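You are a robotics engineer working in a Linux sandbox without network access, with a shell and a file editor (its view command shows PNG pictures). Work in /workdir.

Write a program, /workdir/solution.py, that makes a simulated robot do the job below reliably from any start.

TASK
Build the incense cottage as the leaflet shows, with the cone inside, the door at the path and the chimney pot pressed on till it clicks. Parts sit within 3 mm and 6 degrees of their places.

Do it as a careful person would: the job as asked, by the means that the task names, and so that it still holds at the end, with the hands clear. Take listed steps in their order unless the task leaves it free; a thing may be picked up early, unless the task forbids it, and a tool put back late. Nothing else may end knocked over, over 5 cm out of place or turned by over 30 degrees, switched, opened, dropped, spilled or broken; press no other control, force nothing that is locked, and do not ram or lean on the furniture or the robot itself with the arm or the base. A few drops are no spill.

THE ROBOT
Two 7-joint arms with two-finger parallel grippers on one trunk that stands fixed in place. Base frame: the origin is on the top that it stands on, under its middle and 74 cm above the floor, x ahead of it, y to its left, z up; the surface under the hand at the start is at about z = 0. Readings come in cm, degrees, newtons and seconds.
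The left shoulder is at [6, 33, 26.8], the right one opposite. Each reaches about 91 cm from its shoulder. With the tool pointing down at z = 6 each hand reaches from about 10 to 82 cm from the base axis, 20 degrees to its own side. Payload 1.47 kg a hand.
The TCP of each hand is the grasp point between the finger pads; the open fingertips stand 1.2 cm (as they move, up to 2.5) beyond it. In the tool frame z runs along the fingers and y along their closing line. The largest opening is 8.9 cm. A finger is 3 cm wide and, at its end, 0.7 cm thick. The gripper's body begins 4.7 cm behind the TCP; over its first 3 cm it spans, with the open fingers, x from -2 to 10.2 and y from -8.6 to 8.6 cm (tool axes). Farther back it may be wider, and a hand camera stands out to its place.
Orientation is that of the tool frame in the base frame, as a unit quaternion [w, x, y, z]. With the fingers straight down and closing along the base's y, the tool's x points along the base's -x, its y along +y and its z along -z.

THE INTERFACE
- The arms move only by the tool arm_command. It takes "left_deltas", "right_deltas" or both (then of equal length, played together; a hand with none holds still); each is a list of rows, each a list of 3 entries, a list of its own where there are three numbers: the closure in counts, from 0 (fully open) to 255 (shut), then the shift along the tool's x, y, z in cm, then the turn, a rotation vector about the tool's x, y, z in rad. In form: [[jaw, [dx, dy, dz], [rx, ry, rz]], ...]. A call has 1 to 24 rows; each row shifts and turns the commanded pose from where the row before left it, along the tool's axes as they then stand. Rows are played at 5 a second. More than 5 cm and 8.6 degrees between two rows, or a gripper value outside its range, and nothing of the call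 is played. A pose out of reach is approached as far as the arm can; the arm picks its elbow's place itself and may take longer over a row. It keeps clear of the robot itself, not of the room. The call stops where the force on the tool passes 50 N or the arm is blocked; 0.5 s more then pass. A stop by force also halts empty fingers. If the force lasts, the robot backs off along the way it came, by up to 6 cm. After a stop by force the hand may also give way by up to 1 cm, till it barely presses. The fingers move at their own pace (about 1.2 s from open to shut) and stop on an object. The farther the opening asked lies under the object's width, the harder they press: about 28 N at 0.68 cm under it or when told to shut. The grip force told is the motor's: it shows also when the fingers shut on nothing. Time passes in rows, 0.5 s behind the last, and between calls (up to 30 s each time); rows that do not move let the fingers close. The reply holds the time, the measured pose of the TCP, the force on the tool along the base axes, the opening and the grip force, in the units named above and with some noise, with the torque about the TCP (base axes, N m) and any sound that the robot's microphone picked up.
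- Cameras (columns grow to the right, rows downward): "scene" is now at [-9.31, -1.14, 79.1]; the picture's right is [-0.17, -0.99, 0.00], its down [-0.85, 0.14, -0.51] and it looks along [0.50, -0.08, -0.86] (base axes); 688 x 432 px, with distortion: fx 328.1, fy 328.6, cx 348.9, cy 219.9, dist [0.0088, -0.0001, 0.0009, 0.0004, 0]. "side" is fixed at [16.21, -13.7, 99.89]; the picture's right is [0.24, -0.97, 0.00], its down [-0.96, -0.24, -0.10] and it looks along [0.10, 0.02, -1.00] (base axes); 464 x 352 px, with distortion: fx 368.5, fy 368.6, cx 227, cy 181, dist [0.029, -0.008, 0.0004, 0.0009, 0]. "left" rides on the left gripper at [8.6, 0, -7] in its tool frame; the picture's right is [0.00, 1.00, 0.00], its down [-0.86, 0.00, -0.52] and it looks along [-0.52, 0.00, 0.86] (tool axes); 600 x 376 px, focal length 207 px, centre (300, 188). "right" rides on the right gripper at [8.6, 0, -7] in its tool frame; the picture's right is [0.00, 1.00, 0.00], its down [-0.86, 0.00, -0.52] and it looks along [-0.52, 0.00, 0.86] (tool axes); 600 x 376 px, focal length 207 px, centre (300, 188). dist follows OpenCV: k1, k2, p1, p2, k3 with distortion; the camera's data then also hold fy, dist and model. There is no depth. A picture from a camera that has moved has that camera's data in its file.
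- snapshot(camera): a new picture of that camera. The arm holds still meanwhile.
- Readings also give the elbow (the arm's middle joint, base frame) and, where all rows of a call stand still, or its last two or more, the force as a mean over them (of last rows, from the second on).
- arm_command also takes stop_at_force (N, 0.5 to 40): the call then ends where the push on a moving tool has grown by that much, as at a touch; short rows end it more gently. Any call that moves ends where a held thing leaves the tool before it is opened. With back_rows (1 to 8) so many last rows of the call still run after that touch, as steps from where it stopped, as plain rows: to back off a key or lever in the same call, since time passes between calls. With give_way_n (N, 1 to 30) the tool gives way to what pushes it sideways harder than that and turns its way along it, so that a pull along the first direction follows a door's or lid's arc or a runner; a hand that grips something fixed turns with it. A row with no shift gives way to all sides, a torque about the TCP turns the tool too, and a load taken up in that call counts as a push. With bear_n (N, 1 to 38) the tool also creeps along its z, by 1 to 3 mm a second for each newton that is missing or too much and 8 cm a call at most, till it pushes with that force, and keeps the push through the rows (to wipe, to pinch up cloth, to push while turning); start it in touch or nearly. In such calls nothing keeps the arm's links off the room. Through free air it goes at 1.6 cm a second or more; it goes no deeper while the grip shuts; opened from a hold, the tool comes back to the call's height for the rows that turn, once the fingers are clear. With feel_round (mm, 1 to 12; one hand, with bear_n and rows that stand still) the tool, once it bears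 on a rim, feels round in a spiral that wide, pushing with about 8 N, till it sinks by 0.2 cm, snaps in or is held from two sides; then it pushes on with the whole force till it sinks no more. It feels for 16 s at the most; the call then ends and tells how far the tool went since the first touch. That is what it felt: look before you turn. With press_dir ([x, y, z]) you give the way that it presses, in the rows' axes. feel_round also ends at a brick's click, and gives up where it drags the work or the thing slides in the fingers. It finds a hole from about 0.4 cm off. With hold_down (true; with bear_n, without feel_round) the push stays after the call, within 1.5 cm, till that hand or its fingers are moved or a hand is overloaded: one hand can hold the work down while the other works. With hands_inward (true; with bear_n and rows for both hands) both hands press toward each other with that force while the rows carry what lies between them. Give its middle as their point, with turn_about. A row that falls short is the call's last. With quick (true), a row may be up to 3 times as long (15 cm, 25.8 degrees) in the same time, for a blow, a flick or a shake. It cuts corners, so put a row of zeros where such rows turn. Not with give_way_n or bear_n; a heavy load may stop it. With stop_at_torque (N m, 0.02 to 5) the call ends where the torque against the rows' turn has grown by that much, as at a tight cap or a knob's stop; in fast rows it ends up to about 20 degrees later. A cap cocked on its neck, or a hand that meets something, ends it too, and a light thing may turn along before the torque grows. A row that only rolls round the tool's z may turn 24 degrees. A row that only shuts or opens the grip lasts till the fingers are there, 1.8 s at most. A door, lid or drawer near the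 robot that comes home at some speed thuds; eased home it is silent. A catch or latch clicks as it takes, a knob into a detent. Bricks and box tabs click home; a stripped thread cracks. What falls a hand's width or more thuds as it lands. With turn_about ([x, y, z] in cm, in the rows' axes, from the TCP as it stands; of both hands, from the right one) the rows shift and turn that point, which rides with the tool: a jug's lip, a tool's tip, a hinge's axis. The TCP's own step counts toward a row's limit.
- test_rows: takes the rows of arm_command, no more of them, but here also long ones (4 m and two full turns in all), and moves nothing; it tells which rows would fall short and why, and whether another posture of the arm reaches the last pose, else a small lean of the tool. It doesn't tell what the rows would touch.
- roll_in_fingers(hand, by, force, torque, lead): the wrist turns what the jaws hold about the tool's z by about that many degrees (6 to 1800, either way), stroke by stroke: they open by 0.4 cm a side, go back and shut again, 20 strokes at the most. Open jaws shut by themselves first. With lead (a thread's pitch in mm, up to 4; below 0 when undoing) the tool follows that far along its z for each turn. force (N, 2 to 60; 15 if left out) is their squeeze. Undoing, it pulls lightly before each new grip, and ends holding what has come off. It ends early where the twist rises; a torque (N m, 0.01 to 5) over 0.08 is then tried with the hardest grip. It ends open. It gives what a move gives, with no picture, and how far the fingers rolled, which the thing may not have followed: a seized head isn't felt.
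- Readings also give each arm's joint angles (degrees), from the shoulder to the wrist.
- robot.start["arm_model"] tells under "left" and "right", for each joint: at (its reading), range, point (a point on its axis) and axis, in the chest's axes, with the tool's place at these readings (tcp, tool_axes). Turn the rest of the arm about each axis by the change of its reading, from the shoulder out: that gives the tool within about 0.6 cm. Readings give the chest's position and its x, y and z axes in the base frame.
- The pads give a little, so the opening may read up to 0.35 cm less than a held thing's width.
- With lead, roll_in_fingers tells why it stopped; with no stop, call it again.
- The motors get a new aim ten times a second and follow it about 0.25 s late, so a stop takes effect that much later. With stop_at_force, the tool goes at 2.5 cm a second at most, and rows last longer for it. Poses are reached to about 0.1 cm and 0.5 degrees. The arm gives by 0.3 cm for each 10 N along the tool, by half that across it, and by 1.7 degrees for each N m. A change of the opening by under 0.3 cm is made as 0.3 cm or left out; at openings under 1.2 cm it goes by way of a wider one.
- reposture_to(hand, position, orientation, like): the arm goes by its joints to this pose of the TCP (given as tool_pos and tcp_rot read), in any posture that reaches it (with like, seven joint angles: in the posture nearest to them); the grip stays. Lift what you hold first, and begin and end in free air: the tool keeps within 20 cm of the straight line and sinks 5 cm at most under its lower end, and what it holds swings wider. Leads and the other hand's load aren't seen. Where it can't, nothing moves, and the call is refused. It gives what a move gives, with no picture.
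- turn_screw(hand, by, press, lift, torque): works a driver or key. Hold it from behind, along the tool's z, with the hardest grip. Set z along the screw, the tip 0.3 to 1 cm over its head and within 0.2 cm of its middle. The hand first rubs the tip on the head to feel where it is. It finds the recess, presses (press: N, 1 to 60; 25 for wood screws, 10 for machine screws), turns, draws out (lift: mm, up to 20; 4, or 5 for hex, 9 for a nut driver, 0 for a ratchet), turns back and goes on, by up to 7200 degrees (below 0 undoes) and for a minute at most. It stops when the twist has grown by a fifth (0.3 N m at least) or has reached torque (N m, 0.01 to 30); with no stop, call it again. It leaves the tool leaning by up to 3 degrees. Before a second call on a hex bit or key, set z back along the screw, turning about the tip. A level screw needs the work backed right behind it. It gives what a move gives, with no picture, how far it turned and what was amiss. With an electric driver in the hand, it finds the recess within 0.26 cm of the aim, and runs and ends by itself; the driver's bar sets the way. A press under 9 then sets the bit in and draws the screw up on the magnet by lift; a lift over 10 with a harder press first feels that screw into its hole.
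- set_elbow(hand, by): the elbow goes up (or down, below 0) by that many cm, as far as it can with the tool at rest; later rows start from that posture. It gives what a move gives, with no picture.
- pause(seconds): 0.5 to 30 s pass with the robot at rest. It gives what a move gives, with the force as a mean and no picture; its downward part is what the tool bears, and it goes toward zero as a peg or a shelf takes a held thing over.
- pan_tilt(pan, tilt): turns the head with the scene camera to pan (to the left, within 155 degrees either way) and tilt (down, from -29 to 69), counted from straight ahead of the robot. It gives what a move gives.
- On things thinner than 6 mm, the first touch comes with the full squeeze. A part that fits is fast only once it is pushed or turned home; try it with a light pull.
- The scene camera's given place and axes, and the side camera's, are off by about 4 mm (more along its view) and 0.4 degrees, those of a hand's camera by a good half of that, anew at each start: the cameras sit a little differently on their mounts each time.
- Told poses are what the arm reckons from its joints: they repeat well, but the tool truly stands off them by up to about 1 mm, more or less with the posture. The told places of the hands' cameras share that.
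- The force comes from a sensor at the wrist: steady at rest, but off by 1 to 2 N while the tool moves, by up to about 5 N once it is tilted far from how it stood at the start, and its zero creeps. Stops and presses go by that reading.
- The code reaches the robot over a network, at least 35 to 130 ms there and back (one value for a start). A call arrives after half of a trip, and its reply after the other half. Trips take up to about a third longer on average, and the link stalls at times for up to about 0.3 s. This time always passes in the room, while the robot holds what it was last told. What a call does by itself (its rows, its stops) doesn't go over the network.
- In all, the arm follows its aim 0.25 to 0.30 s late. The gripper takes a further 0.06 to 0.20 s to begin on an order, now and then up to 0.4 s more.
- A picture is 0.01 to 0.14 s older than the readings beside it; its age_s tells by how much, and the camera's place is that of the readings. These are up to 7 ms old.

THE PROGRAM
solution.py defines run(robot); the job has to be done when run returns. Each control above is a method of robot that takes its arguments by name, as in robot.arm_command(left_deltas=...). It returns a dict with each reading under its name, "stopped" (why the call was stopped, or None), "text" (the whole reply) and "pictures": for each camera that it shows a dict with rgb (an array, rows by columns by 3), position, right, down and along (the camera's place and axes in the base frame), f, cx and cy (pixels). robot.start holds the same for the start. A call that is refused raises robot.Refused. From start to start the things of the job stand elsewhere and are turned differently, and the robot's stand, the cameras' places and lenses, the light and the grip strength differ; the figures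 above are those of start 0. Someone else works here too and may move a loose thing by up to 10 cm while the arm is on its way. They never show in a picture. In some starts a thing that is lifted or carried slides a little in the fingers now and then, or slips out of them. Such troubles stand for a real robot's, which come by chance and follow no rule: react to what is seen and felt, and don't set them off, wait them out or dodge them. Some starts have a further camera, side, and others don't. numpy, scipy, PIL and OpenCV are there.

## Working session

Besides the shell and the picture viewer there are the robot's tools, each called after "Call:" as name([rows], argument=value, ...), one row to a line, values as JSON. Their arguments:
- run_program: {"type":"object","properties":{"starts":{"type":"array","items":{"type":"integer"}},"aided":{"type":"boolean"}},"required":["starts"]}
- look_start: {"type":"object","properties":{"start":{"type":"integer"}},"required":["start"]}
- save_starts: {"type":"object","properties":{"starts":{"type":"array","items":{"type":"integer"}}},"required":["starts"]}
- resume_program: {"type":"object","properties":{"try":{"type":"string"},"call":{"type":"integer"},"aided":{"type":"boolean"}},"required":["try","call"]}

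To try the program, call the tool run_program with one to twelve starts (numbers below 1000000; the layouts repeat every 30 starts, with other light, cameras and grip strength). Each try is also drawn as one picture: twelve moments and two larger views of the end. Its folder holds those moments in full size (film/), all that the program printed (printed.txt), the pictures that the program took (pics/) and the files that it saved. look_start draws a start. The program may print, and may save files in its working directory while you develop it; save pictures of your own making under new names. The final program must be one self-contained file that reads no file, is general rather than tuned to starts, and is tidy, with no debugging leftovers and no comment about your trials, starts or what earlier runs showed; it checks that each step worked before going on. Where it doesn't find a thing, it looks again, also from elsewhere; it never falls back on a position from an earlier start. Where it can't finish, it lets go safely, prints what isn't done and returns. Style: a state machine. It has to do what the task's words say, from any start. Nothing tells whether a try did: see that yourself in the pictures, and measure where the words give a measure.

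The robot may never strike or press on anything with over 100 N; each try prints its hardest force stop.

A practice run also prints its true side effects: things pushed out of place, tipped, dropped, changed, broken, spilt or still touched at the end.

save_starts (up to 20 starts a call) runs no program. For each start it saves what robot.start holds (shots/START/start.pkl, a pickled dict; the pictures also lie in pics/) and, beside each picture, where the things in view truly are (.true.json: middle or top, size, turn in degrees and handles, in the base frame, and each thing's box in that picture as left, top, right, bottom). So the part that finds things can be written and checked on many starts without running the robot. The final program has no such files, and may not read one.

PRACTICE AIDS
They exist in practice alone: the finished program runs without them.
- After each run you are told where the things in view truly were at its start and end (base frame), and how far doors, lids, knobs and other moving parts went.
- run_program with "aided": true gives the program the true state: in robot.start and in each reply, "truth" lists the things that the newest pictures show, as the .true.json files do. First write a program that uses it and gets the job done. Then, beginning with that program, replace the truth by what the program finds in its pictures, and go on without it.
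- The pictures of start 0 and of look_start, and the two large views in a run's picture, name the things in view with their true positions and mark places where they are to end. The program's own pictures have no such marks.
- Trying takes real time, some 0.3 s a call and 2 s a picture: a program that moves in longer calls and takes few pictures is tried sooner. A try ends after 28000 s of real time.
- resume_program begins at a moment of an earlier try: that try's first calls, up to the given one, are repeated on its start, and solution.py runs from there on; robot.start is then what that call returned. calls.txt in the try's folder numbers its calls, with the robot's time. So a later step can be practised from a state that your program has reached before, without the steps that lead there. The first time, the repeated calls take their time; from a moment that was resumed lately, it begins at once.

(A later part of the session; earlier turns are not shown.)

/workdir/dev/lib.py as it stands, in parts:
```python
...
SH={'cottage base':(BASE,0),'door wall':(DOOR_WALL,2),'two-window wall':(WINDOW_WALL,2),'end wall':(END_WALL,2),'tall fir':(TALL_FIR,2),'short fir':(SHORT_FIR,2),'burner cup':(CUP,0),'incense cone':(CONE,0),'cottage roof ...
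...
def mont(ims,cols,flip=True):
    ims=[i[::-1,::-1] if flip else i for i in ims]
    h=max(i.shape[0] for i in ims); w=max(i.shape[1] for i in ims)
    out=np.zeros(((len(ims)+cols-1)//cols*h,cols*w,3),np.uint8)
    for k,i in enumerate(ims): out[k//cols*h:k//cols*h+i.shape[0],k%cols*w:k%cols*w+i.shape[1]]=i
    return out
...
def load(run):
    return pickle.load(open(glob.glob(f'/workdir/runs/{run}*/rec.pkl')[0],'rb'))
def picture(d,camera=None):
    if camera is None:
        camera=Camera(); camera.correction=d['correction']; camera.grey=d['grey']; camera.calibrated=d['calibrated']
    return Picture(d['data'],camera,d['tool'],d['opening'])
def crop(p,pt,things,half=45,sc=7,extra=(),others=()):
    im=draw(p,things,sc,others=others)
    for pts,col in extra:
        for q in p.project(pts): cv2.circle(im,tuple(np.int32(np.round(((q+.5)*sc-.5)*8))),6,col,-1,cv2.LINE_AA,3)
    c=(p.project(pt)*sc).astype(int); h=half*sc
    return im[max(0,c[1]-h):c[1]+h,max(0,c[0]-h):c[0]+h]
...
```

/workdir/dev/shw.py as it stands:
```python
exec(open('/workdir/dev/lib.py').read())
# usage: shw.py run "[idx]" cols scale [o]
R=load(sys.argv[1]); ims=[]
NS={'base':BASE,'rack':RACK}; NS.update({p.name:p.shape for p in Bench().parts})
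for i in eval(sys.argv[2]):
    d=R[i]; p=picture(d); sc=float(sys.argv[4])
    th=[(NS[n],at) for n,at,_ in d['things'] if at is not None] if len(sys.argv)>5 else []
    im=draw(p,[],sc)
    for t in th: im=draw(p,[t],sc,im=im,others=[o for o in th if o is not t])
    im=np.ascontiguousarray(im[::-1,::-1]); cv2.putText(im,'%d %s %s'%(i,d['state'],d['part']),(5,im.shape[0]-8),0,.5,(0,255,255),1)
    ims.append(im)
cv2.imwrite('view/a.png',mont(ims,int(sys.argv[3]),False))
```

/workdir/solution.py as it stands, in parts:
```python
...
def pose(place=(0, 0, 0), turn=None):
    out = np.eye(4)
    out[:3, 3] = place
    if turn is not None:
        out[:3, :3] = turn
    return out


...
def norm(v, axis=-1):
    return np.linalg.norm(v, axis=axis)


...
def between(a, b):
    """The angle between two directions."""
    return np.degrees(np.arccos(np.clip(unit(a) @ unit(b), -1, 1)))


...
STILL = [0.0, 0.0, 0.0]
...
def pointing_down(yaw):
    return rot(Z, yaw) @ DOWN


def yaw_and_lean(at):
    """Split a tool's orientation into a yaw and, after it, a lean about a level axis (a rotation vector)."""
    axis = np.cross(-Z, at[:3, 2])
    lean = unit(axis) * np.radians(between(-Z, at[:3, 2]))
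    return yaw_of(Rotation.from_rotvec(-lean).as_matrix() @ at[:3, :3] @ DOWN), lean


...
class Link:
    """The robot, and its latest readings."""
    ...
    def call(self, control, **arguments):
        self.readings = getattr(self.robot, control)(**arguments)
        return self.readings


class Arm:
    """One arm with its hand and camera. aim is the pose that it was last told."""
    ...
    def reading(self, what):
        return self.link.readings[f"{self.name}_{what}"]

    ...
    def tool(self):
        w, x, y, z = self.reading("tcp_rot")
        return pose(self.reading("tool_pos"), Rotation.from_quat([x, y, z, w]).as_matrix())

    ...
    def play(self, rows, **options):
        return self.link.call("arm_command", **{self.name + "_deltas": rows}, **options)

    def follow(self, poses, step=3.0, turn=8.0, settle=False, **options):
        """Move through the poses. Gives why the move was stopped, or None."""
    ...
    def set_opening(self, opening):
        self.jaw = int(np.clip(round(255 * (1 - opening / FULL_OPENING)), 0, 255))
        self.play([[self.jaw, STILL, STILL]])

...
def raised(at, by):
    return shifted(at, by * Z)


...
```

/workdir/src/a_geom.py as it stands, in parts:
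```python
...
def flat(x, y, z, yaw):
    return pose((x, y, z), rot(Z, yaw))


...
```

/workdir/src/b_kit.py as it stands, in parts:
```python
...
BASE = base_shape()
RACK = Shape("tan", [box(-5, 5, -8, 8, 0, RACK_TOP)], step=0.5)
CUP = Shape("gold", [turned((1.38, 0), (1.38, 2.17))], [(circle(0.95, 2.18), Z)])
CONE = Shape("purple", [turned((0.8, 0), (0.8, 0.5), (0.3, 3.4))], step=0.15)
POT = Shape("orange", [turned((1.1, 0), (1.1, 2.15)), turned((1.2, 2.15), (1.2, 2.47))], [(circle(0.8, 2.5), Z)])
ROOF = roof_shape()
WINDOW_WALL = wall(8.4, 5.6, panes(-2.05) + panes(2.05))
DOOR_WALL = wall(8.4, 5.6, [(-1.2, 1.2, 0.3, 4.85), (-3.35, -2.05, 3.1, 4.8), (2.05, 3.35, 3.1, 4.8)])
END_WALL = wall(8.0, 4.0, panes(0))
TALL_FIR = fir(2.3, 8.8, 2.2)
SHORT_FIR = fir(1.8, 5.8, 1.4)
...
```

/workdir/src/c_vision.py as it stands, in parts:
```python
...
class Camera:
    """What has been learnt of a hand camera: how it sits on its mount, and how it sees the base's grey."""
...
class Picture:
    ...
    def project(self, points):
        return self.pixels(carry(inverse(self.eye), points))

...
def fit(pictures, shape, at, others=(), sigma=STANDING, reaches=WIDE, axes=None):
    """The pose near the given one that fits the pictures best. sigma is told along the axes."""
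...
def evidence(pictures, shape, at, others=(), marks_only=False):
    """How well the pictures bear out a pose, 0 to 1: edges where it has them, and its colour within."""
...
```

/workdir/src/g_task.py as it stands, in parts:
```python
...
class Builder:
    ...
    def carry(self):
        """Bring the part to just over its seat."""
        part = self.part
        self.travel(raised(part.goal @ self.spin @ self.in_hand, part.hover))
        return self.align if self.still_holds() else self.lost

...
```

```bash
cd /workdir && sed -n '187,240p' runs/013_start6/printed.txt | cut -c1-200 | grep -v "option\|choose\|plan\|measured"; python3 - <<'E'
exec(open('/workdir/dev/lib.py').read())
R=load('013_start6')
for i,d in enumerate(R):
    if i>=29: print(i,d['state'],d['part'],[(t['name'][:8],t['centre'],t['yaw'],t['tilt']) for t in d['truth'] or [] if t['name'] in('end wall','cottage base','cottage roof')])
E
```

```text
 307.6   336    38 approach door wall right
    picture 30 ([27.8, 13.4, 4.9], -124.0, 0, 'in tool', [-0.07, -0.06, 10.55])
 310.4   338    38 take door wall right
    picture 31 ([27.8, 13.4, 4.9], -124.0, 0, 'in tool', [-0.01, -0.08, 3.48])
    gripped 0.88 [-0.4, 0.5, 0.2] [-0.037 -0.043 -0.02 ]
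 318.2   344    38 carry door wall right
 321.9   349    38 align door wall right
    picture 32 ([26.8, -8.9, 13.8], -90.0, 0, 'in tool', [-0.07, 0.03, 3.56])
    host base True [0.055 0.011 0.023] 0.07
    in hand [-0.018  0.064  0.054] [ 0.06 -0.06 -0.2 ] 0.87
    in hand [-0.     0.067  0.039] [ 0.01  0.   -0.21] 0.85
    in hand [0.   0.07 0.  ] [ 0.01 -0.   -0.24] 0.86
 323.4   351    38 insert door wall right
    insert True short 0.089 xy [ 0.032  0.02  -0.089] [0.2, -0.6, 0.5] [0.04, 0.04, 0.0]
 335.0   364    38 release door wall right
    picture 33 ([26.9, -8.8, 5.3], -90.0, 0, 'in tool', [-0.03, 0.03, 8.72])
    verify (True, True) [0.05 0.2 ] 1.0
 338.1   367    38 approach roof right
    picture 34 ([45.5, -8.0, 3.6], -90.0, 0, 'in tool', [0.09, -0.02, 10.44])
 346.8   372    38 take roof right
    picture 35 ([45.5, -8.0, 3.6], -90.0, 0, 'in tool', [0.01, 0.01, 3.48])
    gripped 2.6 [-0.3, -0.7, 0.1] [-0.021  0.014  0.021]
 354.5   377    38 carry roof right
 362.3   383    38 align roof right
    picture 36 ([30.4, -8.7, 14.1], 90.0, 0, 'in tool', [0.04, 0.04, 3.49])
    host base True [ 0.025  0.018 -0.024] 0.1
    in hand [-0.003  0.021  0.078] [-0.08 -0.17 -0.25] 0.94
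    in hand [-0.     0.028  0.069] [-0.01 -0.01 -0.25] 0.89
    in hand [0.001 0.022 0.001] [-0.01 -0.   -0.21] 0.87
 363.8   385    39 insert roof right
    insert True short 0.059 xy [ 0.031  0.05  -0.059] [-0.2, -0.2, -2.6] [0.01, -0.01, 0.01]
 368.8   390    39 release roof right
    picture 37 ([30.5, -8.8, 12.0], 90.0, 0, 'in tool', [0.01, 0.09, 8.66])
    verify (True, True) [0.12 0.13] 0.87
 371.9   394    39 approach chimney pot right
    picture 38 ([46.6, -25.7, 1.3], -1.0, 0, 'in tool', [0.02, -0.0, 8.7])
 377.7   397    39 take chimney pot right
    picture 39 ([46.6, -25.7, 1.3], -1.0, 0, 'in tool', [0.01, -0.06, 1.73])
    gripped 2.4 [-0.1, 0.2, 0.3] [-0.031 -0.033  0.049]
 384.9   402    39 carry chimney pot right
29 release inner end wall [('cottage ', [29.0, -12.0, 1.2], -90.0, 0), ('end wall', [30.4, -4.1, 5.3], -179.0, 0), ('end wall', [30.3, -13.6, 5.3], 1.0, 0), ('cottage ', [45.5, -8.0, 3.6], -90.0, 0)]
30 approach door wall [('cottage ', [29.0, -12.0, 1.2], -90.0, 0), ('end wall', [30.4, -4.1, 5.3], -179.0, 0), ('end wall', [30.3, -13.6, 5.3], 1.0, 0), ('cottage ', [45.5, -8.0, 3.6], -90.0, 0)]
31 take door wall [('cottage ', [29.0, -12.0, 1.2], -90.0, 0), ('end wall', [30.4, -4.1, 5.3], -179.0, 0), ('end wall', [30.3, -13.6, 5.3], 1.0, 0), ('cottage ', [45.5, -8.0, 3.6], -90.0, 0)]
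32 align door wall [('cottage ', [29.0, -12.0, 1.2], -90.0, 0), ('end wall', [30.4, -4.1, 5.3], -179.0, 0), ('end wall', [30.3, -13.6, 5.3], 1.0, 0), ('cottage ', [45.5, -8.0, 3.6], -90.0, 0)]
33 release door wall [('cottage ', [29.0, -12.0, 1.2], -90.0, 0), ('end wall', [30.4, -4.1, 5.3], -180.0, 0), ('end wall', [30.3, -13.6, 5.3], 1.0, 0), ('cottage ', [45.5, -8.0, 3.6], -90.0, 0)]
34 approach roof [('cottage ', [29.0, -12.0, 1.2], -90.0, 0), ('end wall', [30.4, -4.1, 5.3], -180.0, 0), ('end wall', [30.3, -13.6, 5.3], 1.0, 0), ('cottage ', [45.5, -8.0, 3.6], -90.0, 0)]
35 take roof [('cottage ', [29.0, -12.0, 1.2], -90.0, 0), ('end wall', [30.4, -4.1, 5.3], -180.0, 0), ('end wall', [30.3, -13.6, 5.3], 1.0, 0), ('cottage ', [45.5, -8.0, 3.6], -90.0, 0)]
36 align roof [('cottage ', [29.0, -12.0, 1.2], -90.0, 0), ('end wall', [30.4, -4.1, 5.3], -180.0, 0), ('end wall', [30.3, -13.6, 5.3], 1.0, 0), ('cottage ', [30.4, -8.7, 14.1], 90.0, 0)]
37 release roof [('cottage ', [29.0, -12.0, 1.2], -90.0, 0), ('end wall', [30.4, -4.1, 5.3], -180.0, 0), ('end wall', [30.3, -13.6, 5.3], 1.0, 0), ('cottage ', [30.5, -8.8, 12.0], 90.0, 0)]
38 approach chimney pot [('cottage ', [29.0, -12.0, 1.2], -90.0, 0), ('end wall', [30.4, -4.1, 5.3], -180.0, 0), ('end wall', [30.3, -13.6, 5.3], 1.0, 0), ('cottage ', [30.5, -8.8, 12.0], 90.0, 0)]
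39 take chimney pot [('cottage ', [29.0, -12.0, 1.2], -90.0, 0), ('end wall', [30.4, -4.1, 5.3], -180.0, 0), ('end wall', [30.3, -13.6, 5.3], 1.0, 0), ('cottage ', [30.5, -8.8, 12.0], 90.0, 0)]
40 align chimney pot [('cottage ', [29.0, -12.0, 1.2], -90.0, 0), ('end wall', [30.4, -4.1, 5.3], -180.0, 0), ('end wall', [30.3, -13.6, 5.3], 1.0, 0), ('cottage ', [30.5, -8.8, 12.0], 90.0, 0)]
41 release chimney pot [('cottage ', [29.0, -12.0, 1.2], -90.0, 0), ('end wall', [30.4, -4.1, 5.3], -180.0, 0), ('end wall', [30.4, -13.6, 5.3], 1.0, 0), ('cottage ', [30.5, -8.8, 12.0], 90.0, 0)]
42 approach short fir [('cottage ', [29.0, -12.0, 1.2], -90.0, 0), ('end wall', [30.4, -4.1, 5.3], -180.0, 0), ('end wall', [30.4, -14.2, 5.3], 0.0, 11), ('cottage ', [30.8, -10.1, 12.0], 87.0, 0)]
43 take short fir [('cottage ', [29.0, -12.0, 1.2], -90.0, 0), ('end wall', [30.4, -4.1, 5.3], -180.0, 0), ('end wall', [30.4, -14.2, 5.3], 0.0, 11), ('cottage ', [30.8, -10.1, 12.0], 87.0, 0)]
44 align short fir [('cottage ', [29.0, -12.0, 1.2], -90.0, 0), ('end wall', [30.4, -4.1, 5.3], -180.0, 0), ('end wall', [30.4, -14.2, 5.3], 0.0, 11), ('cottage ', [30.8, -10.1, 12.0], 87.0, 0)]
45 release short fir [('cottage ', [29.0, -12.0, 1.2], -90.0, 0), ('end wall', [30.4, -4.1, 5.3], -180.0, 0), ('end wall', [30.4, -14.2, 5.3], 0.0, 11), ('cottage ', [30.8, -10.1, 12.0], 87.0, 0)]
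46 approach tall fir [('cottage ', [29.0, -12.0, 1.2], -90.0, 0), ('end wall', [30.4, -4.1, 5.3], -180.0, 0), ('end wall', [30.4, -14.2, 5.3], 0.0, 11), ('cottage ', [30.8, -10.1, 12.0], 87.0, 0)]
47 take tall fir [('cottage ', [29.0, -12.0, 1.2], -90.0, 0), ('end wall', [30.4, -4.1, 5.3], -180.0, 0), ('end wall', [30.4, -14.2, 5.3], 0.0, 11), ('cottage ', [30.8, -10.1, 12.0], 87.0, 0)]
48 align tall fir [('cottage ', [29.0, -12.0, 1.2], -90.0, 0), ('end wall', [30.4, -4.1, 5.3], -180.0, 0), ('end wall', [30.4, -14.2, 5.3], 0.0, 11), ('cottage ', [30.8, -10.1, 12.0], 87.0, 0)]
49 release tall fir [('cottage ', [29.0, -12.0, 1.2], -90.0, 0), ('end wall', [30.4, -4.1, 5.3], -180.0, 0), ('end wall', [30.4, -14.2, 5.3], 0.0, 11), ('cottage ', [30.8, -10.1, 12.0], 88.0, 0)]
```

```bash
cd /workdir && grep -n -A14 "approach inner end" runs/013_start4/printed.txt | cut -c1-220 | head -20; echo; grep -n -B1 -A3 "approach burner\|approach short" runs/013_start3/printed.txt | cut -c1-200 | head -50; for s in 1 2 3 4 5 6; do echo $s $(grep -c "find_parts" runs/013_start$s/printed.txt); done
```

```text
131: 179.1   182    11 approach inner end wall right
132-    picture 22 ([38.7, -31.6, 4.9], -87.0, 0, 'in tool', [0.09, 0.24, 10.45])
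133-    measured [-0.263 -0.048  0.   ] 0.63
134- 184.0   185    11 take inner end wall right
135-    picture 23 ([38.7, -31.6, 4.9], -87.0, 0, 'in tool', [0.02, 0.07, 3.53])
136-    measured [-0.036  0.074 -0.163] 0.08
137-    gripped 0.93 [-0.4, 0.0, 0.2] [ 0.037 -0.007  0.007]
138- 192.2   192    11 carry inner end wall right
139-    !! arm_command {'stopped': 'stopped in row 4 (right hand): the held thing left the tool; the commanded pose is now the measured one'}
140-    travel failed stopped in row 4 (right hand): the held thing left the tool; the commanded pose is now the measured one 18.892839455516143 84.5034040297655
141- 193.5   193    11 lost inner end wall right
142-    LOST inner end wall [ 38.66 -31.49  18.25]
143- 195.5   194    11 find_parts inner end wall right
144-    picture 24 ([34.4, -3.7, 5.3], -2.0, 0, 'in tool', [-5.54, -8.32, 27.68])
145-    recognise pale 0.25
--
176: 205.5   209    17 approach inner end wall right
177-    picture 26 ([34.4, -3.7, 5.3], -2.0, 0, 'in tool', [5.13, 20.13, 10.21])
178-    recognise pale 0.33
179- 218.8   214    17 find_parts inner end wall right

53-    option right 0.0 tilt 0 rolls 54.0 65.0 True
54:  84.3   127    55 approach burner cup right
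55-    picture 7 ([16.7, -7.0, 1.1], 45.0, 0, 'in tool', [-0.05, -0.04, 9.48])
56-    recognise gold 0.45
57- 108.2   132    55 find_parts burner cup right
--
135-    option right 0.0 tilt 0 rolls 173.0 105.0 True
136: 115.2   140    59 approach burner cup right
137-    picture 9 ([16.7, -7.0, 1.1], 45.0, 0, 'in tool', [-0.04, -0.01, 9.43])
138-    measured [ 0.026  0.049 -0.   ] 0.0
139- 122.4   143    59 take burner cup right
--
326-    option right 3.6 tilt 0 rolls 201.0 55.0 True
327: 372.9   386    65 approach short fir right
328-    travel failed None 2.1289174264710247 0.5844735366038906
329- 380.2   389    65 choose short fir right
330- 380.2   389    65 plan short fir right
331-    option right 3.6 tilt 0 rolls 201.0 55.0 True
332: 380.2   390    65 approach short fir right
333-    picture 42 ([27.9, -33.6, 4.5], -80.0, 0, 'in tool', [-41.18, 5.3, 9.82])
334-    recognise green 0.0
335- 383.6   392    65 find_parts short fir right
--
376-    option right 2.8 tilt 0 rolls 101.0 55.0 True
377: 394.6   403    68 approach short fir right
378-    picture 45 ([27.9, -33.6, 4.5], -80.0, 0, 'in tool', [-0.09, 0.07, 9.52])
379-    measured [-0.061 -0.017 -0.   ] 0.4
380- 401.8   407    68 take short fir right
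1 1
2 1
3 3
4 3
5 1
6 1
```

```bash
cd /workdir && grep -n " insert \| release \| press " runs/013_start6/printed.txt | grep right | cut -c1-80; awk '$2>172 && $2<200 || $2>228 && $2<250 || $2>271 && $2<300' runs/013_start6/calls.txt | tr '\n' ';'; echo; awk '$2>280 && $2<297' runs/013_start2/calls.txt | tr '\n' ';'; cat dev/explib.py | head -60
```

```text
80: 120.3   124    34 insert burner cup right
82: 124.9   128    34 release burner cup right
104: 152.4   148    36 insert incense cone right
106: 157.3   152    36 release incense cone right
126: 181.5   173    36 insert two-window wall right
130: 202.8   204    36 release two-window wall right
150: 228.8   228    37 insert outer end wall right
154: 249.4   261    37 release outer end wall right
174: 271.5   282    37 insert inner end wall right
178: 299.8   329    37 release inner end wall right
203: 323.4   351    38 insert door wall right
205: 335.0   364    38 release door wall right
225: 363.8   385    39 insert roof right
227: 368.8   390    39 release roof right
248: 391.5   408    40 insert chimney pot right
250: 396.6   415    40 press chimney pot right
255: 403.2   433    40 release chimney pot right
281: 427.7   455    40 insert short fir right
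285: 434.3   463    40 release short fir right
305: 464.1   486    41 insert tall fir right
307: 469.2   491    41 release tall fir right
86 172.8 s arm_command;87 178.3 s arm_command;88 180.1 s arm_command;89 180.2 s snapshot;90 181.5 s arm_command;91 183.2 s arm_command;92 185.7 s arm_command;109 228.8 s arm_command;110 234.3 s arm_command;111 237.3 s arm_command;112 239.6 s arm_command;113 249.4 s arm_command;128 271.5 s arm_command;129 276.9 s arm_command;130 280.0 s arm_command;131 282.2 s arm_command;132 299.8 s arm_command;
162 281.0 s arm_command;163 282.5 s arm_command;164 285.9 s arm_command;165 287.4 s arm_command;166 289.0 s arm_command;167 290.6 s arm_command;168 292.2 s arm_command;169 294.3 s arm_command;170 295.9 s arm_command;171 295.9 s snapshot;172 296.3 s test_rows;import numpy as np, pickle, time
from scipy.spatial.transform import Rotation as Rot
def quat_R(q): return Rot.from_quat([q[1],q[2],q[3],q[0]]).as_matrix()
def R_quat(R):
    x,y,z,w=Rot.from_matrix(R).as_quat(); return [w,x,y,z]
DOWN=np.diag([-1.,1,-1])
def down(yaw,tilt=0.):
    return Rot.from_euler('z',yaw,degrees=True).as_matrix()@DOWN@Rot.from_euler('y',tilt,degrees=True).as_matrix()
CAM=np.array([8.6,0,-7.])
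class Ex:
    def __init__(s,robot):
        s.r=robot; s.last=robot.start; s.jaw={'left':0,'right':0}; s.shots=[]
    def pose(s,h): return np.array(s.last[h+'_tool_pos']),quat_R(s.last[h+'_tcp_rot'])
    def rows(s,h,p,R,step=4.,turn=8.):
        p0,R0=s.pose(h); rv=Rot.from_matrix(R0.T@R).as_rotvec()
        n=int(max(1,np.ceil(np.linalg.norm(p-p0)/step),np.ceil(np.degrees(np.linalg.norm(rv))/turn)))
        out=[];Rc=R0
        for i in range(n):
            out.append([s.jaw[h],(Rc.T@(p-p0)/n).tolist(),(rv/n).tolist()]); Rc=Rc@Rot.from_rotvec(rv/n).as_matrix()
        return out
    def move(s,h,p,R=None,step=4.,turn=8.,**k):
        if R is None: R=s.pose(h)[1]
        p=np.array(p,float); rows=s.rows(h,p,R,step,turn)
        for i in range(0,len(rows),24):
            t=time.time()
            s.last=s.r.arm_command(**{h+'_deltas':rows[i:i+24]},**k)
            if s.last['stopped']: break
        p1,R1=s.pose(h)
        print('move',h,np.round(p,2),'err',np.round(p1-p,2),np.round(np.degrees(Rot.from_matrix(R1@R.T).as_rotvec()),2),s.last['stopped'],'J',s.last[h+'_joint angles'],'F',s.last[h+'_ft_force'],'t',s.last['time_s'],list(s.last.get('pictures',{})))
        return s.last
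    def grip(s,h,c):
        s.jaw[h]=int(c); s.last=s.r.arm_command(**{h+'_deltas':[[int(c),[0,0,0],[0,0,0]]]})
        print('grip',h,c,s.last[h+'_opening'],s.last[h+'_grip_force'],s.last['time_s'])
    def snap(s,c,tag=''):
        r=s.r.snapshot(camera=c)
        d=dict(r['pictures'][c]); d['cam']=c; d['tag']=tag; d["read"]={k:v for k,v in s.last.items() if k not in("pictures",)}; d["truth"]=r.get("truth")
        s.shots.append(d); return d
    def look(s,h,target,dist,yaw,pitch,tag=''):
        """camera at dist from target; pitch: angle of the view from straight down"""
        R=down(yaw,31.06-pitch)
        al=R@np.array([-0.5159,0,0.8566])
        p=np.array(target)-dist*al-R@CAM
        s.move(h,p,R); return s.snap(h,tag)
    def save(s,n='shots.pkl'): pickle.dump(s.shots,open(n,'wb'))
```

```bash
cd /workdir && cat > dev/x_press.py <<'E'

def run(robot):
    link = Link(robot); arm = Arm(link, "right"); arm.jaw = 140
    def st(tag, r=None):
        r = link.readings
        print(tag, arm.tool[:3, 3].round(3), round(between(arm.tool[:3,2], -Z), 2), arm.reading("ft_force"), arm.opening, r.get("heard"), (r.get("stopped") or "")[:60])
    def tr():
        r = robot.snapshot(camera="right")
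        print("   ", [(t["name"][:9], t["centre"], t["tilt"]) for t in r["truth"] if t["name"] in ("chimney pot", "cottage roof", "cottage base")])
    link.call("pause", seconds=0.5); arm.aim = arm.tool
    st("start"); tr()
    top = pose((37.2, -15.1, 17.25 + 2.5), pointing_down(yaw_and_lean(arm.tool)[0]))
    arm.follow([raised(top, 2)], settle=True); arm.set_opening(0); st("shut")
    arm.follow([raised(top, 0.8)], settle=True); st("over")
    for force in (4, 20, 30, 40):
        arm.follow([raised(top, -1.8)], step=0.12, stop_at_force=force); st("press %d" % force); tr()
    print(link.readings["text"])
    r = arm.play([[arm.jaw, STILL, STILL]] * 5, bear_n=20); st("bear"); print(r["text"])
    link.call("pause", seconds=1); st("pause")
    arm.aim = arm.tool; a0 = arm.tool
    arm.follow([raised(a0, 3)]); st("up 3"); link.call("pause", seconds=1); st("pause"); tr()
E
cat src/*.py dev/x_press.py > solution.py
```

```text
(no output)
```

Call:
resume_program(try="013_start2", call=170, aided=true)

```text
start 2: the program ran to its end; ended at 316 s after 18 calls; force stops 0; side effects: none; picture: runs/014_start2/film.png
truly, at the start (base frame, cm): cottage base middle [35.9, -18.5, 1.2], turned -87.0 degrees; door wall middle [24.7, 2.4, 4.9], turned -74.0 degrees; two-window wall middle [29.7, 3.8, 4.9], turned -74.0 degrees; end wall middle [35.2, -38.2, 4.9], turned -90.0 degrees; end wall middle [40.4, -38.2, 4.9], turned -90.0 degrees; tall fir middle [34.7, 5.2, 6.0], turned -74.0 degrees; short fir middle [30.0, -38.2, 4.5], turned -90.0 degrees; burner cup middle [22.4, -37.6, 1.1], turned 13.0 degrees; incense cone middle [21.3, -19.7, 1.7], turned -161.0 degrees; cottage roof middle [50.5, -13.0, 3.6], turned -90.0 degrees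; chimney pot middle [48.7, -26.4, 1.3], turned -113.0 degrees; mould divider middle [35.8, -58.5, 4.7], turned -90.0 degrees; mould divider middle [40.4, -58.5, 4.7], turned -90.0 degrees; mould divider middle [31.2, -58.5, 4.7], turned -90.0 degrees; mould divider middle [26.6, -58.5, 4.7], turned -90.0 degrees; divider rack middle [33.5, -58.5, 1.0], turned -90.0 degrees
truly, at the end (base frame, cm): cottage base middle [35.9, -18.5, 1.2], turned -87.0 degrees; door wall middle [33.6, -15.4, 5.3], turned 93.0 degrees; two-window wall middle [40.7, -15.0, 5.3], turned 93.0 degrees; end wall middle [36.8, -10.4, 5.3], turned 3.0 degrees; end wall middle [37.3, -20.0, 5.3], turned 3.0 degrees; tall fir middle [34.7, 5.2, 6.0], turned -74.0 degrees; short fir middle [30.0, -38.2, 4.5], turned -90.0 degrees; burner cup middle [37.2, -15.2, 2.6], turned -73.0 degrees; incense cone middle [37.2, -15.2, 4.7], turned -106.0 degrees; cottage roof middle [37.3, -15.1, 12.0], turned 92.0 degrees; chimney pot middle [37.3, -15.1, 15.9], turned -131.0 degrees; wall rack middle [29.7, 3.8, 1.0], turned -74.0 degrees; cottage leaflet middle [64.9, -17.0, 13.3], turned -90.0 degrees; panel rack middle [35.2, -38.2, 1.0], turned -90.0 degrees; vanity slab middle [36.0, 44.0, 1.0], turned -90.0 degrees; cotton jar middle [37.0, 27.5, 2.5], turned -90.0 degrees
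 19.52] 0.65 [-2.7, -5.8, 28.9] 0.0 None 
    [('cottage b', [35.9, -18.5, 1.2], 0), ('cottage r', [37.5, -15.1, 12.0], 0), ('chimney p', [37.5, -15.1, 15.9], 0)]
press 40 [ 37.59 -15.04  19.5 ] 0.65 [-2.5, -4.9, 29.0] 0.0 None 
    [('cottage b', [35.9, -18.5, 1.2], 0), ('cottage r', [37.6, -15.1, 12.0], 0), ('chimney p', [37.6, -15.1, 15.9], 0)]
time_s: 310.9
left_tool_pos: [33.94, 49.95, 32.99]
left_tcp_rot: [-0.001, 0.965, 0.26, -0.001]
left_ft_force: [-0.3, 0.5, 0.1]
left_mean force: [-0.31, 0.53, 0.11]
left_wrist_torque: [-0.09, -0.03, -0.02]
left_opening: 8.88
left_grip_force: 0.2
left_joint angles: [-10.7, -30.8, -15.3, 127.5, -7.9, 82.7, 7.3]
left_elbow: [-4.7, 32.4, 54.6]
right_tool_pos: [37.59, -15.04, 19.5]
right_tcp_rot: [-0.004, 0.724, -0.69, 0.004]
right_ft_force: [-2.5, -4.9, 29.0]
right_mean force: [-2.6, -5.0, 29.01]
right_wrist_torque: [-0.16, 0.07, 0.0]
right_opening: 0.0
right_grip_force: 22.0
right_joint angles: [-28.9, -32.4, 53.2, 140.3, 28.6, 62.9, 93.2]
right_elbow: [-3.39, -23.02, 53.21]
right joints allow a turn about the tool's z of: [100.0, -290.0]
chest position: [-0.02, -0.01, 26.81]
chest axes: [[1.0, 0.0, 0.0004], [0.0, 1.0, -0.0001], [-0.0004, 0.0001, 1.0]]
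head pan, tilt: [-22.9, 60.1]
bear [ 37.32 -15.06  19.5 ] 0.26 [-2.6, -2.8, 19.6] 0.0 None 
time_s: 312.5
left_tool_pos: [33.94, 49.95, 32.99]
left_tcp_rot: [-0.001, 0.965, 0.26, -0.001]
left_ft_force: [-0.3, 0.6, 0.1]
left_mean force: [-0.26, 0.54, 0.11]
left_wrist_torque: [-0.11, -0.04, -0.02]
left_opening: 8.88
left_grip_force: 0.2
left_joint angles: [-10.7, -30.8, -15.3, 127.5, -7.9, 82.7, 7.3]
left_elbow: [-4.7, 32.4, 54.6]
right_tool_pos: [37.32, -15.06, 19.5]
right_tcp_rot: [-0.002, 0.724, -0.69, 0.001]
right_ft_force: [-2.6, -2.8, 19.6]
right_mean force: [-2.71, -3.07, 21.08]
right_wrist_torque: [-0.06, 0.09, -0.01]
right_opening: 0.0
right_grip_force: 22.3
right_joint angles: [-28.6, -32.6, 52.9, 140.5, 28.7, 63.4, 93.0]
right_elbow: [-3.5, -23.01, 53.2]
right joints allow a turn about the tool's z of: [100.0, -290.0]
chest position: [-0.02, -0.01, 26.81]
chest axes: [[1.0, 0.0, 0.0003], [0.0, 1.0, -0.0001], [-0.0003, 0.0001, 1.0]]
head pan, tilt: [-22.9, 60.1]
pause [ 37.32 -15.05  19.5 ] 0.26 [-2.7, -2.8, 19.6] 0.0 None 
up 3 [ 37.1  -15.1   21.44] 0.26 [0.2, 0.0, 0.0] 0.0 None 
pause [ 37.12 -15.09  21.44] 0.26 [0.2, 0.1, -0.1] 0.0 None 
    [('cottage b', [35.9, -18.5, 1.2], 0), ('cottage r', [37.3, -15.1, 12.0], 0), ('chimney p', [37.3, -15.1, 15.9], 0)]
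```

```bash
cd /workdir && head -14 runs/014_start2/printed.txt | cut -c1-200
```

```text
start [ 36.93 -15.2   19.59] 0.49 [0.1, -0.2, 0.0] 4.04 None 
    [('cottage b', [35.9, -18.5, 1.2], 0), ('cottage r', [37.2, -15.1, 12.0], 0), ('chimney p', [37.2, -15.1, 16.0], 0)]
shut [ 37.21 -15.19  21.81] 0.16 [0.0, 0.0, 0.1] 0.0 None 
over [ 37.17 -15.13  20.59] 0.16 [0.1, -0.1, 0.0] 0.0 None 
press 4 [ 37.26 -15.09  19.64] 0.16 [0.0, -0.2, 0.7] 0.0 None stopped in row 11 (right hand): the force on the tool change
    [('cottage b', [35.9, -18.5, 1.2], 0), ('cottage r', [37.2, -15.1, 12.0], 0), ('chimney p', [37.2, -15.1, 16.0], 0)]
press 20 [ 37.34 -15.04  19.51] 0.26 [0.1, -0.4, 0.6] 0.0 snap stopped in row 11 (right hand): the force on the tool change
    [('cottage b', [35.9, -18.5, 1.2], 0), ('cottage r', [37.2, -15.1, 12.0], 0), ('chimney p', [37.2, -15.1, 15.9], 0)]
press 30 [ 37.53 -15.03  19.52] 0.65 [-2.7, -5.8, 28.9] 0.0 None 
    [('cottage b', [35.9, -18.5, 1.2], 0), ('cottage r', [37.5, -15.1, 12.0], 0), ('chimney p', [37.5, -15.1, 15.9], 0)]
press 40 [ 37.59 -15.04  19.5 ] 0.65 [-2.5, -4.9, 29.0] 0.0 None 
    [('cottage b', [35.9, -18.5, 1.2], 0), ('cottage r', [37.6, -15.1, 12.0], 0), ('chimney p', [37.6, -15.1, 15.9], 0)]
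time_s: 310.9
left_tool_pos: [33.94, 49.95, 32.99]
```

```bash
cd /workdir && cat > dev/x_ins.py <<'E'

def run(robot):
    link = Link(robot); arm = Arm(link, "right"); arm.jaw = 255
    def st(tag, r=None):
        r = link.readings
        print(tag, arm.tool[:3, 3].round(3), round(between(arm.tool[:3,2], -Z), 2), arm.reading("ft_force"), arm.reading("wrist_torque"), arm.opening, r.get("heard"), (r.get("stopped") or "")[:10])
    def tr():
        r = robot.snapshot(camera="right")
        print("   ", [(t["name"][:9], t["centre"], t["yaw"], t["tilt"]) for t in r["truth"] if norm(np.array(t["centre"]) - arm.tool[:3,3]) < 4.5 and t["centre"][2]>4.8 or t["name"]=="cottage base"])
    link.call("pause", seconds=0.5); arm.aim = a0 = arm.tool
    st("start"); tr()
    arm.set_opening(1.3); st("loose"); tr()
    arm.set_opening(0); st("grip"); tr()
    arm.follow([raised(a0, -1.3)], step=0.16, stop_at_force=6); st("push"); tr()
E
cat src/*.py dev/x_ins.py > solution.py
```

```text
(no output)
```

Call:
resume_program(try="013_start6", call=92, aided=true)

```text
start 6: the program ran to its end; ended at 192 s after 8 calls; force stops 0; side effects: cottage back is still touched; picture: runs/015_start6/film.png
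truly, at the start (base frame, cm): cottage base middle [29.0, -12.0, 1.2], turned -90.0 degrees; door wall middle [27.8, 13.4, 4.9], turned -124.0 degrees; two-window wall middle [32.1, 10.4, 4.9], turned -124.0 degrees; end wall middle [31.6, -32.8, 4.9], turned -83.0 degrees; end wall middle [36.7, -32.2, 4.9], turned -83.0 degrees; tall fir middle [36.4, 7.5, 6.0], turned -124.0 degrees; short fir middle [26.4, -33.5, 4.5], turned -83.0 degrees; burner cup middle [7.7, -20.2, 1.1], turned 150.0 degrees; incense cone middle [13.6, -3.5, 1.7], turned 84.0 degrees; cottage roof middle [45.5, -8.0, 3.6], turned -90.0 degrees; chimney pot middle [46.6, -25.7, 1.3], turned -1.0 degrees; cottage leaflet middle [59.9, -12.0, 13.3], turned -90.0 degrees; mould divider middle [35.4, -53.5, 4.7], turned -90.0 degrees; mould divider middle [30.8, -53.5, 4.7], turned -90.0 degrees; wall rack middle [32.1, 10.4, 1.0], turned -124.0 degrees; divider rack middle [28.5, -53.5, 1.0], turned -90.0 degrees
truly, at the end (base frame, cm): cottage base middle [29.0, -12.0, 1.2], turned -90.0 degrees; door wall middle [27.8, 13.4, 4.9], turned -124.0 degrees; two-window wall middle [34.0, -8.7, 5.3], turned 90.0 degrees; end wall middle [31.6, -32.8, 4.9], turned -83.0 degrees; end wall middle [36.7, -32.2, 4.9], turned -83.0 degrees; tall fir middle [36.4, 7.5, 6.0], turned -124.0 degrees; short fir middle [26.4, -33.5, 4.5], turned -83.0 degrees; burner cup middle [30.4, -8.7, 2.6], turned 142.0 degrees; incense cone middle [30.5, -8.6, 4.7], turned -146.0 degrees; cottage roof middle [45.5, -8.0, 3.6], turned -90.0 degrees; chimney pot middle [46.6, -25.7, 1.3], turned -1.0 degrees; wall rack middle [32.1, 10.4, 1.0], turned -124.0 degrees; cottage leaflet middle [59.9, -12.0, 13.3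], turned -90.0 degrees; panel rack middle [31.6, -32.8, 1.0], turned -83.0 degrees; vanity slab middle [31.0, 49.0, 1.0], turned -90.0 degrees; tumbler top middle [37.0, 24.0, 1.0], turned -90.0 degrees
start [33.99 -8.74  9.48] 0.16 [-0.8, -0.3, -0.9] [-0.04, -0.02, 0.02] 0.88 None 
    [('cottage b', [29.0, -12.0, 1.2], -90.0, 0), ('two-windo', [34.0, -8.7, 5.9], 90.0, 0)]
loose [34.02 -8.71  9.5 ] 0.16 [-0.1, 0.2, 0.0] [-0.02, -0.01, 0.01] 1.25 None 
    [('cottage b', [29.0, -12.0, 1.2], -90.0, 0), ('two-windo', [33.9, -8.7, 5.3], 90.0, 1)]
grip [34.01 -8.71  9.49] 0.16 [-0.1, 0.2, 0.3] [-0.04, 0.03, 0.01] 0.88 None 
    [('cottage b', [29.0, -12.0, 1.2], -90.0, 0), ('two-windo', [34.0, -8.7, 5.3], 90.0, 0)]
push [34.02 -8.72  9.49] 0.16 [-0.4, -0.5, 0.6] [0.0, 0.03, 0.02] 0.88 None stopped in
    [('cottage b', [29.0, -12.0, 1.2], -90.0, 0), ('two-windo', [34.0, -8.7, 5.3], 90.0, 0)]
```

```bash
cd /workdir && sed -n '1,52p' runs/013_start3/printed.txt | cut -c1-120 | awk '/recognise/{printf "%s %s; ", $2,$3; next}{print}'; sed -n '57,134p' runs/013_start3/printed.txt | cut -c1-120 | awk '/recognise/{printf "%s %s; ", $2,$3; next}{print}'; python3 dev/shw.py 013_start3 "[0,7,42,3]" 2 1 o
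```

```text
   0.0     0     1 make_room None right
   9.5     5     1 find_base None right
    picture 0
  16.4     9     1 calibrate None right
    picture 1
    picture 2
    picture 3
    picture 4
    calibrated right [-0.056 -0.036 -0.387  0.002  0.001  0.001] [174.64432 166.29358 152.67511] 1.0
  34.2    20     1 find_parts None right
tan 0.64; tan 0.38; tan 0.32; tan 0.31; tan 0.2; pale 0.73; pale 0.58; pale 0.05; pale 0.05; pale 0.36; green 0.0; green 0.0;     picture 5
tan 0.37; tan 0.35; tan 0.33; tan 0.03; pale 0.05; pale 0.68; pale 0.37;     picture 6
tan 0.53; pale 0.29; pale 0.13; pale 0.04; pale 0.0;         base (30.31 -11.92 0.00 yaw -92.3 tilt 0.0)
        rack (33.09 -32.72 -0.03 yaw 99.7 tilt 0.0)
        rack (26.42 10.53 -0.03 yaw 84.5 tilt 0.0)
        burner cup (16.75 -6.96 0.01 yaw 1.3 tilt 0.0)
        incense cone (10.67 -9.29 -0.00 yaw -0.2 tilt 0.0)
        two-window wall (23.44 10.86 2.01 yaw 84.3 tilt 0.0)
        outer end wall (33.08 -32.74 2.00 yaw 99.7 tilt 0.0)
        inner end wall (38.21 -31.85 2.01 yaw 99.7 tilt 0.0)
        door wall (18.26 11.41 2.00 yaw 84.1 tilt 0.0)
        roof (44.65 -7.18 0.11 yaw 88.0 tilt 0.0)
        chimney pot (43.79 -19.50 0.05 yaw -1.1 tilt 0.0)
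        short fir (27.93 -33.64 1.96 yaw 98.1 tilt 0.0)
        tall fir (28.60 10.32 1.98 yaw 85.5 tilt 0.0)
        leaflet 50.699495840291924
  84.3   120    55 choose None right
  84.3   120    55 plan burner cup right
 108.2   132    55 find_parts burner cup right
tan 0.0; tan 0.45; tan 0.18; tan 0.06; tan 0.36; tan 0.45; tan 0.38; tan 0.35; tan 0.24; tan 0.23; gold 0.45; gold 0.29; gold 0.26; gold 0.25; gold 0.22; gold 0.15; pale 0.0; pale 0.03; pale 0.02; pale 0.01; pale 0.0; pale 0.0; pale 0.34; pale 0.32; pale 0.26; pale 0.26; pale 0.07; pale 0.0; pale 0.03; pale 0.02; pale 0.01; pale 0.0; pale 0.0; pale 0.34; pale 0.32; pale 0.26; pale 0.26; pale 0.07; pale 0.0; pale 0.03; pale 0.03; pale 0.0; pale 0.0; pale 0.37; pale 0.31; pale 0.26; pale 0.26; pale 0.2; red 0.0; orange 0.0; green 0.0; green 0.0; green 0.0; green 0.0; green 0.0; green 0.0; green 0.0; green 0.59;     picture 8 ([16.7, -7.0, 1.1], 45.0, 0, 'in tool', [-23.19, -4.92, 31.95])
tan 0.5; tan 0.55;         base (30.31 -11.92 0.00 yaw -92.3 tilt 0.0)
        rack (33.09 -32.71 -0.05 yaw 99.7 tilt 0.0)
        rack (26.38 10.51 -0.04 yaw 84.1 tilt 0.0)
        burner cup (16.72 -6.95 -0.01 yaw 0.3 tilt 0.0)
        incense cone (10.65 -9.30 -0.00 yaw 0.2 tilt 0.0)
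        two-window wall (23.43 9.90 2.01 yaw 83.3 tilt 0.0)
        outer end wall (33.08 -32.69 1.98 yaw 99.5 tilt 0.0)
        inner end wall (38.21 -31.84 1.99 yaw 99.3 tilt 0.0)
        door wall (18.28 11.41 1.99 yaw 84.5 tilt 0.0)
        roof (44.68 -7.19 0.18 yaw 88.0 tilt 0.0)
        chimney pot (43.79 -19.50 0.04 yaw -2.2 tilt 0.0)
        short fir (28.00 7.89 2.00 yaw 82.6 tilt 0.0)
        tall fir (28.55 10.11 1.98 yaw 82.8 tilt 0.0)
        leaflet 50.699495840291924
 115.2   138    58 choose burner cup right
 115.2   138    58 plan burner cup right
```

View /workdir/view/a.png

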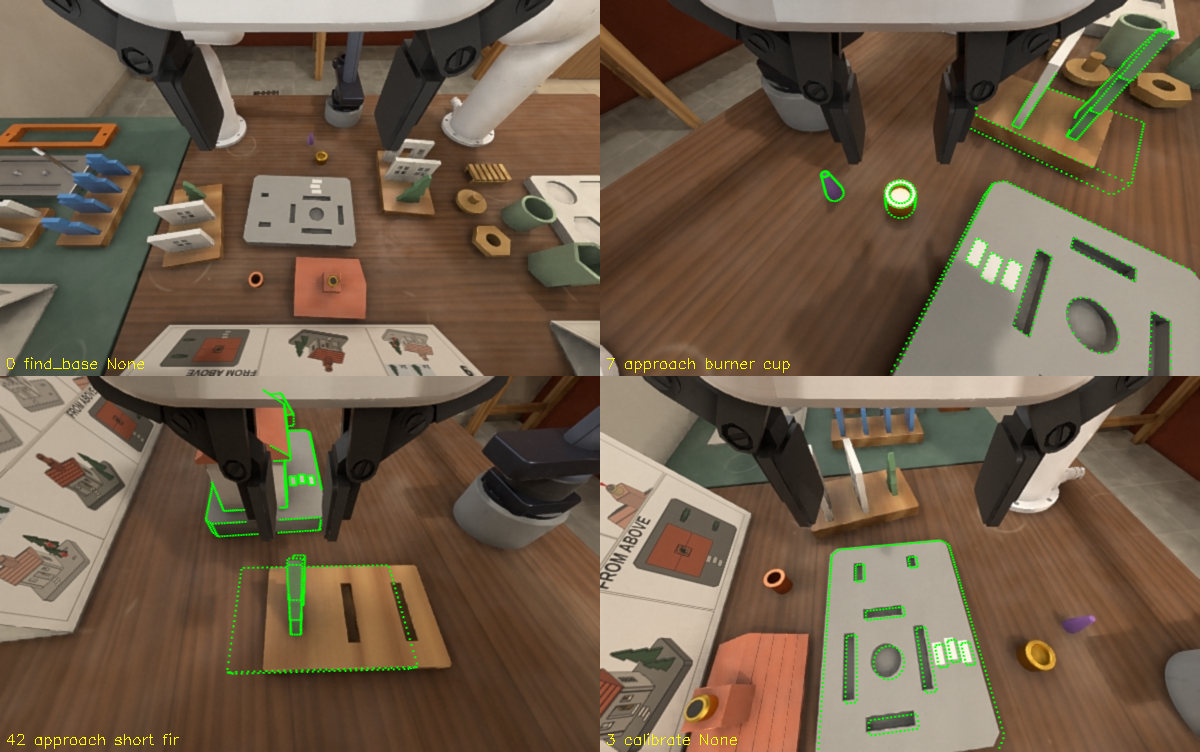

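```bash
cd /workdir && cat >> dev/lib.py <<'E'
def log(*a): pass
SH['wall rack']=SH['panel rack']=(RACK,0)
SIZE_MID={CUP:1.1,CONE:1.7,POT:1.25,ROOF:3.6,BASE:1.2,RACK:1.0,TALL_FIR:3.975,SHORT_FIR:2.475,WINDOW_WALL:2.875,DOOR_WALL:2.875,END_WALL:2.875}
def true_things(d):
    """upright things of a picture's truth: name, shape, pose"""
    return [(t['name'],SH[t['name']][0],flat(*t['centre'][:2],t['centre'][2]-SIZE_MID[SH[t['name']][0]],t['yaw'])) for t in d['truth'] or [] if t['name'] in SH and t['tilt']<3]
def calibrated(R):
    d=[d for d in R if d['calibrated'] and d['arm']=='right'][0]
    c=Camera(); c.correction=d['correction']; c.grey=d['grey']; c.calibrated=True; return c
E
cat > dev/t6.py <<'E'
exec(open('/workdir/dev/lib.py').read())
ims=[]
for run in ['012_start0']+['013_start%d'%k for k in range(1,7)]:
    R=load(run); cam=calibrated(R)
    for st,part,name in (('approach','burner cup','burner cup'),('release','burner cup','burner cup'),('release','incense cone','incense cone'),('approach','chimney pot','chimney pot')):
        ds=[d for d in R if d['state']==st and d['part']==part]
        if not ds: ims.append(np.zeros((10,10,3),np.uint8)); continue
        d=ds[0]; p=picture(d,cam); T=true_things(d)
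        _,sh,at=[t for t in T if t[0]==name][0]; oth=[(s,a) for n,s,a in T if n!=name]
        at=fit([p],sh,at,oth); e=evidence([p],sh,at,oth)
        im=np.ascontiguousarray(crop(p,carry(at,sh.middle),[(sh,at)],28,3,others=oth)[::-1,::-1]); cv2.putText(im,'%.2f'%e,(2,14),0,.5,(0,255,255),1); ims.append(im)
ims=[ims[r*4+c] for c in range(4) for r in range(7)]
cv2.imwrite('view/a.png',mont(ims,7,False))
E
python3 dev/t6.py
```

```text
(no output)
```

View /workdir/view/a.png

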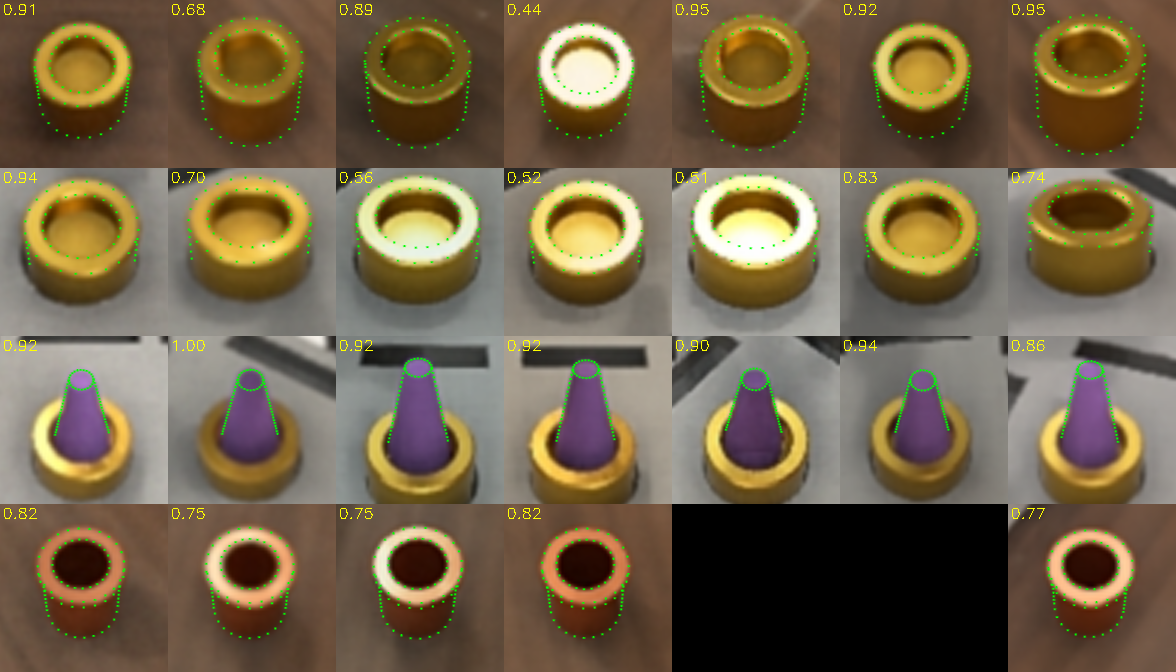

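```bash
cd /workdir && cat > dev/t7.py <<'E'
exec(open('/workdir/dev/lib.py').read())
# racks: crops with the true outline
ims=[]
for run,idx in (('013_start3',42),('013_start2',None),('013_start1',None)):
    R=load(run); cam=calibrated(R)
    for part in ('short fir','tall fir'):
        d=[d for d in R if d['state']=='approach' and d['part']==part][0]
        p=picture(d,cam); T=true_things(d)
        rk=[t for t in T if 'rack' in t[0]]; rk.sort(key=lambda t: norm(t[2][:2,3]-d['tool'][:2,3]))
        if not rk: continue
        _,sh,at=rk[0]; at=fit([p],sh,at,[(s,a) for n,s,a in T if s is not RACK])
        # rectified top
        u,v=np.meshgrid(np.arange(-9,9,.05),np.arange(-6,6,.05))
        px=p.project(carry(at,np.stack([v,u,np.full_like(u,2.0)],-1))).astype(np.float32)
        im=cv2.remap(p.rgb,px,None,cv2.INTER_CUBIC).clip(0,255).astype(np.uint8)[...,::-1].copy()
        for k in range(-9,9): cv2.line(im,(int((k+9)*20),0),(int((k+9)*20),6),(0,255,0),1)
        for k in range(-6,6): cv2.line(im,(0,int((k+6)*20)),(6,int((k+6)*20)),(0,255,0),1)
        ims.append(im)
        g=im.astype(float).sum(2); 
        for y in (-5.2,0,5.2):
            c=int((y+9)*20); col=g[:,c-3:c+4].mean(1); dark=np.flatnonzero(col[25:-25]<.55*np.median(g[30:-30,30:-30]))+25
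            row=g[117:124,c-25:c+25].mean(0); dk=np.flatnonzero(row<.55*np.median(g[30:-30,30:-30]))
            if len(dark) and len(dk): print(run,part,y,'x',dark.min()/20-6,dark.max()/20-6,'y',(dk.min()-25)/20,(dk.max()-25)/20)
cv2.imwrite('view/a.png',mont(ims,2,False))
E
python3 dev/t7.py
```

```text
013_start3 short fir -5.2 x -2.85 2.8000000000000007 y -0.45 0.5
013_start3 short fir 0 x -2.9 2.8499999999999996 y -0.5 0.5
013_start3 tall fir -5.2 x -2.85 2.8000000000000007 y -0.4 0.45
013_start3 tall fir 0 x -2.9 2.8000000000000007 y -0.45 0.45
013_start2 short fir 0 x -1.9500000000000002 2.0 y 0.2 0.45
013_start2 short fir 5.2 x -2.0 2.0500000000000007 y 0.05 0.45
013_start2 tall fir -5.2 x -2.8 2.9000000000000004 y -0.45 -0.1
013_start2 tall fir 0 x -2.8 -2.35 y -0.5 -0.3
013_start2 tall fir 5.2 x 0.7000000000000002 2.25 y 0.45 0.75
013_start1 short fir 0 x -1.9500000000000002 -0.75 y 0.15 0.4
013_start1 short fir 5.2 x -1.9500000000000002 1.9500000000000002 y 0.1 0.35
013_start1 tall fir -5.2 x -2.85 2.6999999999999993 y -0.35 0.45
013_start1 tall fir 0 x -2.85 2.6999999999999993 y -0.45 0.35
```

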